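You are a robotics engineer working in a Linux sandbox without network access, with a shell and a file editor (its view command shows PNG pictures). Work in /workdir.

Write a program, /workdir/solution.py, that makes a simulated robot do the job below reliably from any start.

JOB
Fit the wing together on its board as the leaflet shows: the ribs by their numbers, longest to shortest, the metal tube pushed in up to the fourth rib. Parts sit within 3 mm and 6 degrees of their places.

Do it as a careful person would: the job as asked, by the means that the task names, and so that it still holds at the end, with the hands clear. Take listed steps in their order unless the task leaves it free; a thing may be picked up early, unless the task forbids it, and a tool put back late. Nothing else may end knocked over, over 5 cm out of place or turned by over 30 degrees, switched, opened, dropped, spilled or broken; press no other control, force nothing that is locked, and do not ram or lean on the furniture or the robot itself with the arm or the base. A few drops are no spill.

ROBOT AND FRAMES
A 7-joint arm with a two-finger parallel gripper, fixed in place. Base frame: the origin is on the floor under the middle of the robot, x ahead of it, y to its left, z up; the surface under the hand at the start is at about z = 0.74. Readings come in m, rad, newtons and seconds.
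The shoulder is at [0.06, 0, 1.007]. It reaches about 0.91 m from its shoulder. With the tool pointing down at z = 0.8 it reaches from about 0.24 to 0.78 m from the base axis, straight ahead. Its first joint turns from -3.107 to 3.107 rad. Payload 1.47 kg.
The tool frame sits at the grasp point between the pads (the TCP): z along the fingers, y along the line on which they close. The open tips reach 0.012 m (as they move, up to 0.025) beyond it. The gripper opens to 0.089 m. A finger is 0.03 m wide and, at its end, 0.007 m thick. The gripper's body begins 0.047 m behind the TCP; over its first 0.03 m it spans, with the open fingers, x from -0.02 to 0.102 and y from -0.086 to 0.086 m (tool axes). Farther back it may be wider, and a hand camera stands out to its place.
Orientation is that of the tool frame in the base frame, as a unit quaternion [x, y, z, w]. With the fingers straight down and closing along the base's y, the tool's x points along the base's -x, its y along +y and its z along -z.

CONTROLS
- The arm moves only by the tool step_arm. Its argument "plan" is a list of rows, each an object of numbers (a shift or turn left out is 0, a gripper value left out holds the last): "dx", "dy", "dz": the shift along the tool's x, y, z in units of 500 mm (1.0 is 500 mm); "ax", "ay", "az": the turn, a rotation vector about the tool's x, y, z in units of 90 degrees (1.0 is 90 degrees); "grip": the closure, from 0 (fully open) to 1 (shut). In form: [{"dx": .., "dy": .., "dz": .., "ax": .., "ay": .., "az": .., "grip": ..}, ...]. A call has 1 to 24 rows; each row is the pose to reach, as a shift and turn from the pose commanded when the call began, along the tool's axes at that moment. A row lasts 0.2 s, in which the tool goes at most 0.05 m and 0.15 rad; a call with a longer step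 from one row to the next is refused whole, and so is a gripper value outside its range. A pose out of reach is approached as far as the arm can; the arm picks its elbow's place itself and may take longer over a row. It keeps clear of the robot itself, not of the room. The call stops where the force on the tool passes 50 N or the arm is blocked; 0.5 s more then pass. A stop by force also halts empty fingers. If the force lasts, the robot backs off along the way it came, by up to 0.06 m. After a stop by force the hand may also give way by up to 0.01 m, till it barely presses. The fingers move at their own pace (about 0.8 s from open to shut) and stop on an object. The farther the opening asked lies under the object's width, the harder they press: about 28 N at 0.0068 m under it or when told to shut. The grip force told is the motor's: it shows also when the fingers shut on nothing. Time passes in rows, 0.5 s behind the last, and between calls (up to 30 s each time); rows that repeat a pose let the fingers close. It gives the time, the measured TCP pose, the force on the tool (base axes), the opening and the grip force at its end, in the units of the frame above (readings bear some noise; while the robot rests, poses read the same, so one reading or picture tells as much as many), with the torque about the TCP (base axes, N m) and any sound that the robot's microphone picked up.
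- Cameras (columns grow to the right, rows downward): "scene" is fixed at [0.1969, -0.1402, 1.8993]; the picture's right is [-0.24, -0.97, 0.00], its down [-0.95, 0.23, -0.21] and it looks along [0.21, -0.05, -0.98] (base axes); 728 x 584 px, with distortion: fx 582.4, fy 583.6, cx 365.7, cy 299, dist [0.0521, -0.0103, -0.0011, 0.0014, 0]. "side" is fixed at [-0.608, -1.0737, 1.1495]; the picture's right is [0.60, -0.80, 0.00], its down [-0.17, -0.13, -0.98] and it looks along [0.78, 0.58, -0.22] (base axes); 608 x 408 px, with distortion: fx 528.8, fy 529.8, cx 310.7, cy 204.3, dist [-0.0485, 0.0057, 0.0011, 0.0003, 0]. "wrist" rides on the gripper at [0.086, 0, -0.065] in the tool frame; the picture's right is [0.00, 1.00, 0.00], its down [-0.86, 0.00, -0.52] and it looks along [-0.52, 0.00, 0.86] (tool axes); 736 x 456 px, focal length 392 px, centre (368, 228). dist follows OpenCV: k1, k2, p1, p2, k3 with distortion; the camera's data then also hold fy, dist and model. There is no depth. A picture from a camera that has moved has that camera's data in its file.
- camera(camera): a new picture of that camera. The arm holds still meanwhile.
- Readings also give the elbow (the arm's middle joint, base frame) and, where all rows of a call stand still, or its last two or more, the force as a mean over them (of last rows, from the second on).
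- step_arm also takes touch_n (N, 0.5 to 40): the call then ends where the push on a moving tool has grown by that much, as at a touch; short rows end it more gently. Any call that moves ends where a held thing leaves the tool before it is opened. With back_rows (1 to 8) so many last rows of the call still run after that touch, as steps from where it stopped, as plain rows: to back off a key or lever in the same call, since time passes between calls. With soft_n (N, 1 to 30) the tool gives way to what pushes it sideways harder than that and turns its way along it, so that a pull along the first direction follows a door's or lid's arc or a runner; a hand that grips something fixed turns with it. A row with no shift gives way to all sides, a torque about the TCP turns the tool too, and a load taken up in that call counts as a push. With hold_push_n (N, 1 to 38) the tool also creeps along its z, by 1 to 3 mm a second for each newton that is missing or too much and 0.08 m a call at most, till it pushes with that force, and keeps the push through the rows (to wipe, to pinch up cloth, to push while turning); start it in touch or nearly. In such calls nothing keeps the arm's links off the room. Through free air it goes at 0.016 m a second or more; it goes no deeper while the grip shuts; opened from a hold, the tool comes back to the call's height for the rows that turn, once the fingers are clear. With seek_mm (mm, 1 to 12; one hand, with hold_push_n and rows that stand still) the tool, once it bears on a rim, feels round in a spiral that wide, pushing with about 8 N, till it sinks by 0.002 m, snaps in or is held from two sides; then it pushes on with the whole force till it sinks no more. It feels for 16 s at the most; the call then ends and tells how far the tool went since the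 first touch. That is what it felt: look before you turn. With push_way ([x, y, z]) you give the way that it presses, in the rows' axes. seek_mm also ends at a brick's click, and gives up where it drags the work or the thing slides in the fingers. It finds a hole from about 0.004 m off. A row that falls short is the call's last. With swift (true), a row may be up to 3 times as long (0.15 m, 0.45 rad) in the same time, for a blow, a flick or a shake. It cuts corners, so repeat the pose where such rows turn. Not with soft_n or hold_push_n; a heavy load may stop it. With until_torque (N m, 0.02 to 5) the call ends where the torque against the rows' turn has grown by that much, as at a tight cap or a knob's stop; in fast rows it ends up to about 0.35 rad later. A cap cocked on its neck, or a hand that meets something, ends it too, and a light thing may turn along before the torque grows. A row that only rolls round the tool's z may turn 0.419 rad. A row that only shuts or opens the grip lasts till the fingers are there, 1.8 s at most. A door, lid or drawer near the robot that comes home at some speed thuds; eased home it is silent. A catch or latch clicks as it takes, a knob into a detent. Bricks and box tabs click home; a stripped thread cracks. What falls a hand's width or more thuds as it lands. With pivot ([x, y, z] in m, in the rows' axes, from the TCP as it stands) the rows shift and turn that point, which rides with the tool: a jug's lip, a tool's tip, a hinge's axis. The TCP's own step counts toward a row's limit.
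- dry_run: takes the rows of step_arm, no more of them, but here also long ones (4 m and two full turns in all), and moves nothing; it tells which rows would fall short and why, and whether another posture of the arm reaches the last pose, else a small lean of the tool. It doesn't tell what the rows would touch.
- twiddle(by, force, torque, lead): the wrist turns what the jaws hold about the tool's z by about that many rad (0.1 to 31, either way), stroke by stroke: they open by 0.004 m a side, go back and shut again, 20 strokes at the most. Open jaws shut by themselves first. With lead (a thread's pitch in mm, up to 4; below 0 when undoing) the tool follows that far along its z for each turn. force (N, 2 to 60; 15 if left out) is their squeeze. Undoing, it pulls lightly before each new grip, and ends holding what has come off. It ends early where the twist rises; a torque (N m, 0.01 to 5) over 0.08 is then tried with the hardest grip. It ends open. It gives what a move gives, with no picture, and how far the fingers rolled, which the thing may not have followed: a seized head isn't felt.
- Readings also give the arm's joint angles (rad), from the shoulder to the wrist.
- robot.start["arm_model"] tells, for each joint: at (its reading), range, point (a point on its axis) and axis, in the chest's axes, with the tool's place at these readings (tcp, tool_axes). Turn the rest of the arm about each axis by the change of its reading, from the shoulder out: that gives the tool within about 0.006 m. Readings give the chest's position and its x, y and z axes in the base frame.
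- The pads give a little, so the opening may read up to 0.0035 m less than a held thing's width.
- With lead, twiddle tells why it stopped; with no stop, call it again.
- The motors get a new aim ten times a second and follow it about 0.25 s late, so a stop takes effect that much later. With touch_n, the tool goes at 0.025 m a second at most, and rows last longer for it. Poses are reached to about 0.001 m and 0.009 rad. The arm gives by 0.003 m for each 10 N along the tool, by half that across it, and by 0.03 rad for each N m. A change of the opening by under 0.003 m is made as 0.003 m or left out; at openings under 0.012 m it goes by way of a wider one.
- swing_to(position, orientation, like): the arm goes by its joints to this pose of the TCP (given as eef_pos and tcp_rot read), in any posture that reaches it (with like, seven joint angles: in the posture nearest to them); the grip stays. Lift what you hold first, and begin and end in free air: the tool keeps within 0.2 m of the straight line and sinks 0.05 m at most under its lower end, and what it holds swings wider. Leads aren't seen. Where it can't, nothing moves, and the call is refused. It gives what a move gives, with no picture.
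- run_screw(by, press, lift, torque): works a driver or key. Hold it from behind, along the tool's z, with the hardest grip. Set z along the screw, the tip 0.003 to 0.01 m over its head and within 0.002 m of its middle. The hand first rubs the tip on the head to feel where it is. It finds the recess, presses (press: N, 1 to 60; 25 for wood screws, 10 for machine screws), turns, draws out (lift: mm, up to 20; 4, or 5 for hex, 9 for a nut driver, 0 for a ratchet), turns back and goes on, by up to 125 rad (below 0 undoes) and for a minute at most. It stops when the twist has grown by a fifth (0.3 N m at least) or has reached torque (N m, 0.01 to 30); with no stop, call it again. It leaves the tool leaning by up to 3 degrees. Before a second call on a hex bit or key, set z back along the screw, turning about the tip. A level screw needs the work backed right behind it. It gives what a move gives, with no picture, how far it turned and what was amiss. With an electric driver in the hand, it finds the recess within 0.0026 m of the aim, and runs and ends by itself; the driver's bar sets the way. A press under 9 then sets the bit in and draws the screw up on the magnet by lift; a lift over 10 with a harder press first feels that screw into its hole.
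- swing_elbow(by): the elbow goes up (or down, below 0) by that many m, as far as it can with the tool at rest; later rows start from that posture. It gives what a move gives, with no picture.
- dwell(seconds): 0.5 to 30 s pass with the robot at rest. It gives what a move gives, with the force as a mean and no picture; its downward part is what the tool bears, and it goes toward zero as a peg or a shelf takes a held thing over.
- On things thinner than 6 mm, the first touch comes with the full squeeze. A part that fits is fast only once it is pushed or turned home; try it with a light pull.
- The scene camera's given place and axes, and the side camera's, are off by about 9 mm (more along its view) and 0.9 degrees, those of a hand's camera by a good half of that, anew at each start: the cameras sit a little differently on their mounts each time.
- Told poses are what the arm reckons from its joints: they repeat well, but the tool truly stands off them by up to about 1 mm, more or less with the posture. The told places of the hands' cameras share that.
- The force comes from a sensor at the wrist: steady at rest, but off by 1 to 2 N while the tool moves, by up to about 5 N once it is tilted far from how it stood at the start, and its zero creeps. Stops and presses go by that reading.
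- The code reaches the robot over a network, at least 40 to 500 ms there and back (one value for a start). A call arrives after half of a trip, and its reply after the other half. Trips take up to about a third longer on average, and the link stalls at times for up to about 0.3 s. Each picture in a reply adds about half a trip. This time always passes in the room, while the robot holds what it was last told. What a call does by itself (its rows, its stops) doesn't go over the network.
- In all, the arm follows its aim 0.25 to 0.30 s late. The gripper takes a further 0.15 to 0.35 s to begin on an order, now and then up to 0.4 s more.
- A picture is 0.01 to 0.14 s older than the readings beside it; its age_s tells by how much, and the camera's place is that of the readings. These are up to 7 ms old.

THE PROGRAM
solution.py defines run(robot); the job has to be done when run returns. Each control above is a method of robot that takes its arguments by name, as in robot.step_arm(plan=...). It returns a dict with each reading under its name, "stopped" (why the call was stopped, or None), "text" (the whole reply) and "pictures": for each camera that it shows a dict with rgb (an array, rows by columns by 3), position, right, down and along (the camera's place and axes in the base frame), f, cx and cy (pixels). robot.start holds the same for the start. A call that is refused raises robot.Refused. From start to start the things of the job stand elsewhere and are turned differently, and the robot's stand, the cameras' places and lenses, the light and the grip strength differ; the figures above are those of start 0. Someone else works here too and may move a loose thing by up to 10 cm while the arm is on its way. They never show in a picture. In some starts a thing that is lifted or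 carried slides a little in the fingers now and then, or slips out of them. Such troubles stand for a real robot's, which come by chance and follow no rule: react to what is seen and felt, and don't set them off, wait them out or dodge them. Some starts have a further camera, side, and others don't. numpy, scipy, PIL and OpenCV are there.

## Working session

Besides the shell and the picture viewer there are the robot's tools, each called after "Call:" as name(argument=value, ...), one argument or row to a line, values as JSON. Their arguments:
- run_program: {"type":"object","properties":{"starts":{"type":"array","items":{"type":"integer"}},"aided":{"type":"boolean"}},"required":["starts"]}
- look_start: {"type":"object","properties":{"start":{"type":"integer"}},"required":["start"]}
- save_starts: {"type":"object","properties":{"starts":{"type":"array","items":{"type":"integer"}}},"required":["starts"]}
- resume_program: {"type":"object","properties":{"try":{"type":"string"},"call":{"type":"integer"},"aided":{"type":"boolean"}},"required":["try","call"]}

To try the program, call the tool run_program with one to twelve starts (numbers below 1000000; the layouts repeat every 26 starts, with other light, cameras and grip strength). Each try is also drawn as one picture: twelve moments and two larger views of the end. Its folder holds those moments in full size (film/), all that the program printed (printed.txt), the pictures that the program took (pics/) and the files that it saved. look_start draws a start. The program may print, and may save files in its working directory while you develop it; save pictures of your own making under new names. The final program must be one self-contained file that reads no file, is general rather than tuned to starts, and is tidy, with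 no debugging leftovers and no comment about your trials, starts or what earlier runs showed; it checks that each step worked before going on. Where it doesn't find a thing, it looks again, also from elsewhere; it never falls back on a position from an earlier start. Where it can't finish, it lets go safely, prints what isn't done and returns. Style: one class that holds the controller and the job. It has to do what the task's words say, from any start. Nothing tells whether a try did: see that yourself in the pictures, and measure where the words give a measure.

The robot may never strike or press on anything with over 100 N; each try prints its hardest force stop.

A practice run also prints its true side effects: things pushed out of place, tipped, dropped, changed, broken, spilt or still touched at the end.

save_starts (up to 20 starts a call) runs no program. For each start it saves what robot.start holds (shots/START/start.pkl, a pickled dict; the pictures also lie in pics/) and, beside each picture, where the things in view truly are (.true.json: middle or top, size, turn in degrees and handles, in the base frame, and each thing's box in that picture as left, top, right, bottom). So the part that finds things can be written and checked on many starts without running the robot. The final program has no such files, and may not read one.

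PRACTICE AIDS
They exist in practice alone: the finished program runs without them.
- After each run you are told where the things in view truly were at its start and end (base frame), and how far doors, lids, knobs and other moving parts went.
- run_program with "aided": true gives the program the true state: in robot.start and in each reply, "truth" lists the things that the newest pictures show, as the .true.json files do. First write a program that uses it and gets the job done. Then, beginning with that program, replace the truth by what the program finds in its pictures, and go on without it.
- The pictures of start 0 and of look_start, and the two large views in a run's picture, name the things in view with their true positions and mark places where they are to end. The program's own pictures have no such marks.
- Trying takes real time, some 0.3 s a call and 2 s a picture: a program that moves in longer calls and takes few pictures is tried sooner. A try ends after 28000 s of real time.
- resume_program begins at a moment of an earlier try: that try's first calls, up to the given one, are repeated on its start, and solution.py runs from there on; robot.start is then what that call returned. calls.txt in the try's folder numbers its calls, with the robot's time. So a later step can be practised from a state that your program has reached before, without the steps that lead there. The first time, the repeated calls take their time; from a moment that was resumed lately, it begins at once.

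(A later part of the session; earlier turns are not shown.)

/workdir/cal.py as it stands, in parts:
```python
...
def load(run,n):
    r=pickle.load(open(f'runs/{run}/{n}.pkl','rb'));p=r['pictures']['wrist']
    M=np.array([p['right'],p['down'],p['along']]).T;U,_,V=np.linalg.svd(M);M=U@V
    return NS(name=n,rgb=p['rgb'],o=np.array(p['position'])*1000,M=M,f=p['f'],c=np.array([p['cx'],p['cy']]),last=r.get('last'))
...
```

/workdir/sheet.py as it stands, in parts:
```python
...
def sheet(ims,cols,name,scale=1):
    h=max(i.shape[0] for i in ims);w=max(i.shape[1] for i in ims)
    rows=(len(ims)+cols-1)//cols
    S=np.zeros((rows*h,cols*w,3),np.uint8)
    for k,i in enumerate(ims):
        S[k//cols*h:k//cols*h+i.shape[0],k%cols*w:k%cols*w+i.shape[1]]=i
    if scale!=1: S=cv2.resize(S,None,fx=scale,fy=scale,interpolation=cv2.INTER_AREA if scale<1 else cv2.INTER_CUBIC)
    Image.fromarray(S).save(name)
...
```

```bash
cd /workdir && ls && cat base.py cal.py rect.py sheet.py && ls runs runs/007_start0 | head -100
```

```text
base.py
cal.py
cal_006_start11.npy
cal_007_start0.npy
geo.py
pics
rect.py
runs
sheet.py
shots
solution.py
start0
v
import numpy as np, pickle
from scipy.spatial.transform import Rotation as Rot
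CAM=np.array([0.086,0,-0.065]); AL=np.array([-0.5166,0,0.8563])
def down(yaw,pitch=0.0,roll=0.0):
    R=Rot.from_euler('z',yaw).as_matrix()@np.diag([-1.,1,-1])
    return R@Rot.from_euler('YX',[pitch,roll]).as_matrix()
class B:
    def __init__(s,robot):
        s.r=robot; s.last=robot.start; s.sync(); s.n=0; s.log=[]
    def sync(s):
        s.p=np.array(s.last['eef_pos']); s.R=Rot.from_quat(s.last['tcp_rot']).as_matrix()
    def home(s,p,yaw,pitch=0):
        az=np.arctan2(p[1],p[0]-0.06); j7=(az-yaw)%(2*np.pi)-np.pi
        s.last=s.r.swing_to(position=list(p),orientation=list(Rot.from_matrix(down(yaw,pitch)).as_quat()),like=[az,-0.2,0,2.0,0,1.3,j7])
        print(s.last['text']); s.sync()
    def go(s,p,R=None,grip=None,v=0.045,hold=1,**kw):
        p=np.array(p,float); R=s.R if R is None else R
        while True:
            s.sync(); d=s.R.T@(p-s.p); w=Rot.from_matrix(s.R.T@R).as_rotvec()
            n=max(1,int(np.ceil(max(np.linalg.norm(d)/v,np.linalg.norm(w)/0.14))))
            m=min(n,24-hold); rows=[]
            for i in list(range(1,m+1))+[m]*hold:
                a=d*i/n/0.5;b=w*i/n/(np.pi/2)
                row=dict(dx=a[0],dy=a[1],dz=a[2],ax=b[0],ay=b[1],az=b[2])
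                if grip is not None: row['grip']=grip
                rows.append({k:float(x) for k,x in row.items()})
            s.last=s.r.step_arm(plan=rows,**kw)
            if s.last['stopped']:
                print('STOP',s.last['text']); s.sync(); return False
            s.p=s.p+s.R@d*m/n; s.R=s.R@Rot.from_rotvec(w*m/n).as_matrix()
            e=np.array(s.last['eef_pos'])-s.p; er=(Rot.from_quat(s.last['tcp_rot'])*Rot.from_matrix(s.R).inv()).as_rotvec()
            print('err',(e*1000).round(1),(er*1000).round(1),s.last['joint angles'],s.last['ft_force'],s.last['opening'],s.last['time_s'])
            if np.linalg.norm(e)>0.006: print('SHORT',s.last['text']); s.sync(); return False
            if m==n: return True
    def snap(s,name,cam='wrist'):
        r=s.r.camera(camera=cam); r['last']=s.last; pickle.dump(r,open(f'{name}.pkl','wb')); return r
    def look(s,name,tgt,dist,yaw,pitch=0,roll=0):
        R=down(np.radians(yaw),np.radians(pitch),np.radians(roll)); c=np.array(tgt)-R@AL*dist; p=c-R@CAM
        low=(p+R@np.array([0,0,0.013]))[2]
        if low<0.776: print('too low',name,low); return
        s.go(p,R); return s.snap(name)
import pickle,cv2,numpy as np,sys
from scipy.spatial.transform import Rotation as Rot
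from scipy.optimize import least_squares
from scipy.ndimage import map_coordinates
from types import SimpleNamespace as NS
def load(run,n):
    r=pickle.load(open(f'runs/{run}/{n}.pkl','rb'));p=r['pictures']['wrist']
    M=np.array([p['right'],p['down'],p['along']]).T;U,_,V=np.linalg.svd(M);M=U@V
    return NS(name=n,rgb=p['rgb'],o=np.array(p['position'])*1000,M=M,f=p['f'],c=np.array([p['cx'],p['cy']]),last=r.get('last'))
def cam(v,m):
    return v.o+v.M@m[:3], v.M@Rot.from_rotvec(m[3:6]/1000).as_matrix()
def proj(v,m,P,f=None):
    o,M=cam(v,m);q=(P-o)@M;return q[:,:2]/q[:,2:]*(f or v.f)+v.c-0.5
def bw(b,P):
    return P@Rot.from_euler('z',b[3]/1000).as_matrix().T+b[:3]
ch=lambda u:190-6*(u+159)/44
def lines():
    L=[]
    for i in range(8):
        u=-159+44*i;L.append(((u,40+.28*ch(u)),(u,40-.72*ch(u))))
    for k in (0,-.4,.28,-.72):L.append(((-170,40+k*ch(-170)),(160,40+k*ch(160))))
    P=[];T=[];I=[]
    for j,(a,b) in enumerate(L):
        a=np.array([*a,0.]);b=np.array([*b,0.]);n=int(np.linalg.norm(b-a)/3)
        for t in (np.arange(n)+.5)/n:P.append(a+(b-a)*t);T.append((b-a)/np.linalg.norm(b-a));I.append(j)
    return np.array(P),np.array(T),np.array(I)
LP,LT,LI=lines()
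def measure(v,m,b,R,f=None):
    x=proj(v,m,bw(b,LP),f);t=proj(v,m,bw(b,LP+LT),f)-x;t/=np.linalg.norm(t,axis=1)[:,None];n=np.c_[-t[:,1],t[:,0]]
    o,M=cam(v,m);ok=(x[:,0]>R+8)&(x[:,0]<728-R)&(x[:,1]>R+8)&(x[:,1]<448-R)&((bw(b,LP)-o)@M[:,2]>30)
    s=np.arange(-R-4,R+4.01,.5);g=v.rgb.astype(np.float32).mean(2)
    pr=np.mean([map_coordinates(g,[(x+t*k)[:,1:]+n[:,1:]*s,(x+t*k)[:,:1]+n[:,:1]*s],order=1,mode='nearest') for k in range(-3,4)],0)
    d=np.minimum(pr[:,:-14],pr[:,14:])-pr[:,7:-7];k=d[:,1:-1].argmax(1)+1;r=np.arange(len(k))
    w=np.stack([np.clip((pr[r,k]+pr[r,k+14])/2-pr[r,k+7+j],0,None) for j in range(-5,6)],1)
    off=s[k+7]+(w*np.arange(-5,6)*.5).sum(1)/(w.sum(1)+1e-6)
    ok&=(d[r,k]>8)&(np.abs(pr[r,k]-pr[r,k+14])<12)&(pr[r,k]>120)
    return np.where(ok)[0],(x+n*off[:,None])[ok],n[ok]
def solve(V,b0,freef=False):
    x=np.r_[np.zeros(6),b0,392.3]
    for R in (22,14,8,4,3,3):
        ms=[measure(v,x[:6],x[6:10],R,x[10]) for v in V]
        def res(x):
            return np.concatenate([((proj(v,x[:6],bw(x[6:10],LP[i]),x[10])-y)*n).sum(1) for v,(i,y,n) in zip(V,ms)]+[[(x[10]-392.3)*(0 if freef else 100)]])
        x=least_squares(res,x,loss='cauchy',f_scale=max(R/5,1)).x
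    print('mount',x[:6].round(2),'board',x[6:10].round(2),'f',x[10].round(2))
    return x,ms
if __name__=='__main__':
  for run,names,b0 in (('007_start0','b0 b1 b2 b3 b4 b5 b5a b5b b6 b7 b7a b7b b7c b8 b9 b10',(425,-150,760,-1570.8)),('006_start11','b0 b1 b2 b3 b4 b5 b6 b7 b8 b9 b10',(425,-50,760,-1570.8))):
    V=[load(run,n) for n in names.split()]
    solve(V,b0,True)
    x,ms=solve(V,b0);np.save(f'cal_{run}.npy',x)
    for v,(i,y,n) in zip(V,ms):
        r0=((proj(v,x[:6],bw(x[6:10],LP[i]))-y)*n).sum(1)
        f=lambda b:((proj(v,x[:6],bw(b,LP[i]))-y)*n).sum(1)
        s=least_squares(f,x[6:10],loss='cauchy',f_scale=.5)
        g=lambda m:((proj(v,m,bw(x[6:10],LP[i]))-y)*n).sum(1)
        s2=least_squares(g,x[:6],loss='cauchy',f_scale=.5)
        print(v.name,len(i),np.median(abs(r0)).round(2),np.median(abs(s.fun)).round(2),(s.x-x[6:10]).round(2),np.median(abs(s2.fun)).round(2),(s2.x-x[:6]).round(1),v.last['joint angles'])
from cal import *
from PIL import Image
def rect(v,m,O,A,B,ar,br,S,grid=True,step=5,gain=1):
    a=np.arange(ar[0],ar[1],1/S);b=np.arange(br[1],br[0],-1/S)
    P=np.array(O,float)+a[None,:,None]*np.array(A)+b[:,None,None]*np.array(B)
    x=proj(v,m,P.reshape(-1,3)).reshape(len(b),len(a),2).astype(np.float32)
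    o=cv2.remap(v.rgb,x[...,0],x[...,1],cv2.INTER_CUBIC)
    o=np.clip(o*float(gain),0,255).astype(np.uint8)
    if grid:
        for t in range(int(np.ceil(ar[0]/step)*step),int(ar[1]),step):
            for w in range(int(np.ceil(br[0]/step)*step),int(br[1]),step):
                cv2.circle(o,(round((t-ar[0])*S),round((br[1]-w)*S)),1,(255,255,255) if t%10 or w%10 else (0,255,255),-1)
            if t%10==0:cv2.putText(o,str(t),(round((t-ar[0])*S)-8,12),0,.42,(255,255,0))
        for w in range(int(np.ceil(br[0]/step)*step),int(br[1]),step):cv2.putText(o,str(w),(1,round((br[1]-w)*S)+4),0,.42,(255,255,0))
    return o
def plane(V,m,c,yaw,ar,br,side):
    def f(x):
        A=np.array([np.cos(x[1]/1000),np.sin(x[1]/1000),0]);N=np.array([-A[1],A[0],0])
        I=[cv2.GaussianBlur(rect(v,m,np.array(c)+N*(x[0]+side),A,[0,0,1],ar,br,3,False).astype(np.float32),(0,0),1.2) for v in V]
        return np.concatenate([(i/i.mean()-I[0]/I[0].mean()).ravel() for i in I[1:]])
    best=min(((np.abs(f([d,yaw*17.453+e])).mean(),d,yaw*17.453+e) for d in np.arange(-2,2.01,.2) for e in range(-12,13,3)))
    print(best);_,d,y=best
    A=np.array([np.cos(y/1000),np.sin(y/1000),0]);N=np.array([-A[1],A[0],0])
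    return np.array(c)+N*(d+side),A
def stack(ims,name):
    w=max(i.shape[1] for i in ims);Image.fromarray(np.vstack([np.pad(i,((0,4),(0,w-i.shape[1]),(0,0))) for i in ims])).save(name)
import pickle,sys,numpy as np,cv2
from PIL import Image
def sheet(ims,cols,name,scale=1):
    h=max(i.shape[0] for i in ims);w=max(i.shape[1] for i in ims)
    rows=(len(ims)+cols-1)//cols
    S=np.zeros((rows*h,cols*w,3),np.uint8)
    for k,i in enumerate(ims):
        S[k//cols*h:k//cols*h+i.shape[0],k%cols*w:k%cols*w+i.shape[1]]=i
    if scale!=1: S=cv2.resize(S,None,fx=scale,fy=scale,interpolation=cv2.INTER_AREA if scale<1 else cv2.INTER_CUBIC)
    Image.fromarray(S).save(name)
if __name__=='__main__':
    for a,b in ((0,6),(6,12),(12,19),(19,26)):
        ims=[]
        for n in range(a,b):
            try:s=pickle.load(open(f'shots/{n}/start.pkl','rb'))
            except: continue
            im=s['pictures']['scene']['rgb'].copy(); cv2.putText(im,str(n),(10,30),0,1,(255,0,0),2); ims.append(im)
        if ims: sheet(ims,3,f'v/sc{a}.png',0.9)
runs:
002_start1
004_start0
006_start11
006_start25
007_start0
008_start0

runs/007_start0:
b0.pkl
b1.pkl
b10.pkl
b2.pkl
b3.pkl
b4.pkl
b5.pkl
b5a.pkl
b5b.pkl
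b6.pkl
b7.pkl
b7a.pkl
b7b.pkl
b7c.pkl
b8.pkl
b9.pkl
calls.txt
film
film.png
g0.5.pkl
g0.8.pkl
g0.955.pkl
g1.0.pkl
leaf.pkl
leaf2.pkl
pics
printed.txt
r0.pkl
r1.pkl
r2.pkl
r3.pkl
r3a.pkl
r3b.pkl
r4.pkl
r5.pkl
s0.pkl
s1.pkl
s10.pkl
s2.pkl
s3.pkl
s4.pkl
s5.pkl
s6.pkl
s7.pkl
s8.pkl
s9.pkl
solution.py
t0.pkl
t1.pkl
t2.pkl
```

View /workdir/start0/pics/000_scene.png

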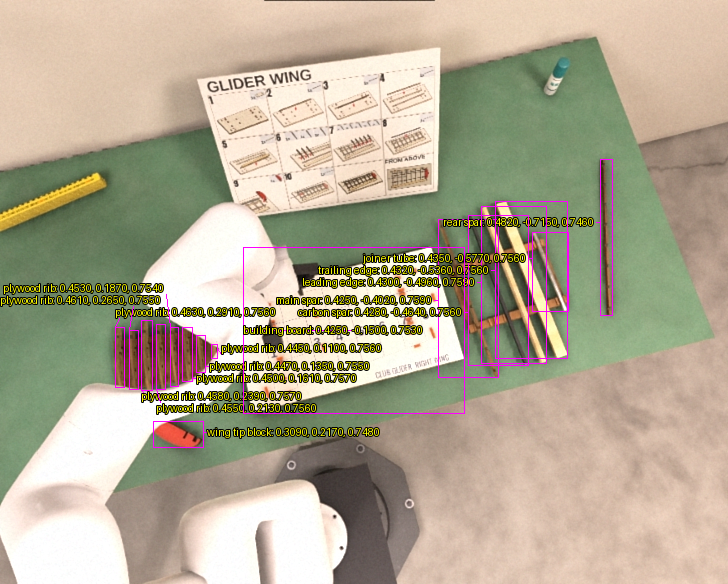

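```bash
cd /workdir && python -c "
from cal import *
from sheet import sheet
for run,tag in (('007_start0','a'),('006_start11','b')):
    for grp,names in (('s',['s%d'%i for i in range(10)]),('r',['r0','r1','r2','r3','r4','t0','t1','t2','b0','b5'])):
        ims=[]
        for n in names:
            v=load(run,n); im=v.rgb.copy(); cv2.putText(im,n,(10,30),0,1,(255,0,0),2); ims.append(im)
        sheet(ims[:9],3,f'v/{tag}{grp}.png',0.85)
"; cat runs/007_start0/solution.py | tail -50; python -c "
import json;d=json.load(open('/workdir/shots/0/pics/000_scene.true.json'));print(json.dumps(d)[:3500])"
```

```text
    b.look('b5a',W(-140,40),0.135,90,-10)
    b.look('b5b',W(-140,-60),0.135,90,-10)
    b.look('b6',c,0.33,90,15)
    b.look('b7',W(-49,0),0.135,180,-10)
    b.look('b7a',W(165,0),0.135,180,-10)
    b.look('b7b',W(170,70),0.135,180,-10)
    b.look('b7c',W(-165,70),0.135,180,-10)
    b.look('b8',W(-120,0),0.19,270,0)
    b.look('b9',W(120,0),0.19,270,0)
    b.look('b10',c,0.30,270,10)
    b.look('s0',[0.425-0.06,-0.405,0.76],0.16,273,-22)
    b.look('s1',[0.425+0.06,-0.399,0.76],0.16,273,-22)
    b.look('s2',[0.425-0.12,-0.408,0.76],0.135,273,-10)
    b.look('s3',[0.425-0.03,-0.403,0.76],0.135,273,-10)
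    b.look('s4',[0.425-0.1,-0.50,0.76],0.135,273,-5)
    b.go([0.42,-0.45,0.87],down(np.pi))
    b.look('s5',[0.43,-0.49,0.76],0.30,183,20)
    b.look('s6',[0.48,-0.49,0.76],0.14,183,-5)
    b.look('s7',[0.585,-0.49,0.76],0.14,183,0)
    b.look('s8',[0.32,-0.49,0.76],0.14,183,0)
    b.go([0.38,-0.45,0.87],down(np.pi/2))
    b.look('s9',[0.35,-0.52,0.76],0.16,93,-15)
    b.look('s10',[0.28,-0.51,0.76],0.15,30,-20)
    b.go([0.38,-0.40,0.87],down(np.pi/2))
    b.go([0.42,-0.1,0.90],down(np.pi))
    b.look('r0',[0.454,0.2,0.76],0.20,174,20)
    b.look('r1',[0.454,0.2,0.76],0.15,174,0)
    b.look('t0',[0.309,0.217,0.756],0.15,174,20)
    b.look('t1',[0.309,0.217,0.756],0.13,230,0)
    b.look('t2',[0.309,0.217,0.756],0.13,140,0)
    b.go([0.42,0.25,0.87],down(np.radians(230)))
    b.look('r2',[0.463,0.291,0.757],0.165,264,-25)
    b.look('r3',[0.463,0.291,0.757],0.13,264,-5)
    b.look('r3a',[0.458,0.239,0.757],0.14,264,0)
    b.look('r3b',[0.453,0.187,0.757],0.14,264,0)
    b.go([0.45,0.15,0.87],down(np.pi))
    b.look('r4',[0.445,0.11,0.757],0.165,84,-25)
    b.look('r5',[0.445,0.11,0.757],0.13,84,-5)
    b.go([0.425,-0.15,0.87],down(np.pi))
    for g in (0.5,0.8,0.955,1.0):
        b.go(b.p,grip=g); b.snap(f'g{g}')
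    b.go(b.p,grip=0)
    b.home([0.5,-0.3,0.95],np.radians(-7)+0.0)
    print(b.last['text'])
    yaw=np.radians(-7)
    A=np.array([0.7136,0.0097,0.742]);Bb=np.array([0.6617,-0.4078,0.742]);u=(Bb-A)/np.linalg.norm(Bb-A)
    f=np.array([np.cos(yaw),np.sin(yaw),0]);up=f*0.5+np.array([0,0,0.866])
    b.look('leaf',A+u*0.365+up*0.02,0.145,-7,-8)
    b.look('leaf2',A+u*0.26+up*0.02,0.145,-7,-8)
    b.go(b.p+[-0.08,0,0.05])
{"time_s": 0.0, "things": [{"name": "main spar", "centre": [0.425, -0.402, 0.759], "size": [0.334, 0.004, 0.014], "yaw": 3.0, "tilt": 0, "foot_top_z": [0.752, 0.766], "box": [438, 219, 498, 377]}, {"name": "rear spar", "centre": [0.482, -0.715, 0.746], "size": [0.334, 0.004, 0.012], "yaw": -17.0, "tilt": 0, "foot_top_z": [0.74, 0.752], "box": [600, 159, 612, 315]}, {"name": "leading edge", "centre": [0.43, -0.496, 0.759], "size": [0.334, 0.009, 0.014], "yaw": 3.0, "tilt": 0, "foot_top_z": [0.752, 0.766], "box": [481, 206, 546, 363]}, {"name": "trailing edge", "centre": [0.432, -0.536, 0.756], "size": [0.334, 0.022, 0.008], "yaw": 3.0, "tilt": 0, "foot_top_z": [0.752, 0.76], "box": [495, 201, 567, 358]}, {"name": "carbon spar", "centre": [0.428, -0.464, 0.756], "size": [0.32, 0.006, 0.009], "yaw": 3.0, "tilt": 0, "foot_top_z": [0.752, 0.761], "box": [468, 215, 528, 365]}, {"name": "joiner tube", "centre": [0.435, -0.577, 0.756], "size": [0.17, 0.008, 0.008], "yaw": 3.0, "tilt": 10, "foot_top_z": [0.751, 0.761], "box": [532, 232, 568, 311]}, {"name": "plywood rib", "centre": [0.458, 0.239, 0.757], "size": [0.004, 0.156, 0.027], "yaw": -96.0, "tilt": 0, "foot_top_z": [0.744, 0.771], "box": [141, 320, 152, 390]}, {"name": "plywood rib", "centre": [0.45, 0.161, 0.757], "size": [0.004, 0.15, 0.026], "yaw": -96.0, "tilt": 0, "foot_top_z": [0.744, 0.77], "box": [182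, 327, 192, 381]}, {"name": "plywood rib", "centre": [0.463, 0.291, 0.756], "size": [0.004, 0.144, 0.025], "yaw": -96.0, "tilt": 0, "foot_top_z": [0.744, 0.769], "box": [115, 327, 124, 387]}, {"name": "plywood rib", "centre": [0.445, 0.11, 0.756], "size": [0.004, 0.138, 0.024], "yaw": -96.0, "tilt": 0, "foot_top_z": [0.744, 0.768], "box": [211, 344, 217, 358]}, {"name": "plywood rib", "centre": [0.455, 0.213, 0.756], "size": [0.004, 0.132, 0.023], "yaw": -96.0, "tilt": 0, "foot_top_z": [0.744, 0.767], "box": [156, 324, 165, 389]}, {"name": "plywood rib", "centre": [0.461, 0.265, 0.755], "size": [0.004, 0.126, 0.022], "yaw": -96.0, "tilt": 0, "foot_top_z": [0.744, 0.766], "box": [129, 330, 138, 389]}, {"name": "plywood rib", "centre": [0.447, 0.135, 0.755], "size": [0.004, 0.12, 0.022], "yaw": -96.0, "tilt": 0, "foot_top_z": [0.744, 0.766], "box": [196, 335, 205, 372]}, {"name": "plywood rib", "centre": [0.453, 0.187, 0.754], "size": [0.004, 0.114, 0.021], "yaw": -96.0, "tilt": 0, "foot_top_z": [0.744, 0.765], "box": [170, 327, 178, 386]}, {"name": "wing tip block", "centre": [0.309, 0.217, 0.748], "size": [0.03, 0.111, 0.016], "yaw": 139.0, "tilt": 0, "foot_top_z": [0.74, 0.756], "box": [153, 421, 203, 447]}, {"name": "building board", "centre": [0.425, -0.15, 0.753], "size": [0.42, 0.235, 0.027], "yaw": -90.0, "tilt": 0, "foot_top_z": [0.74, 0.767], "box": [243, 247, 464, 413]}]}
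```

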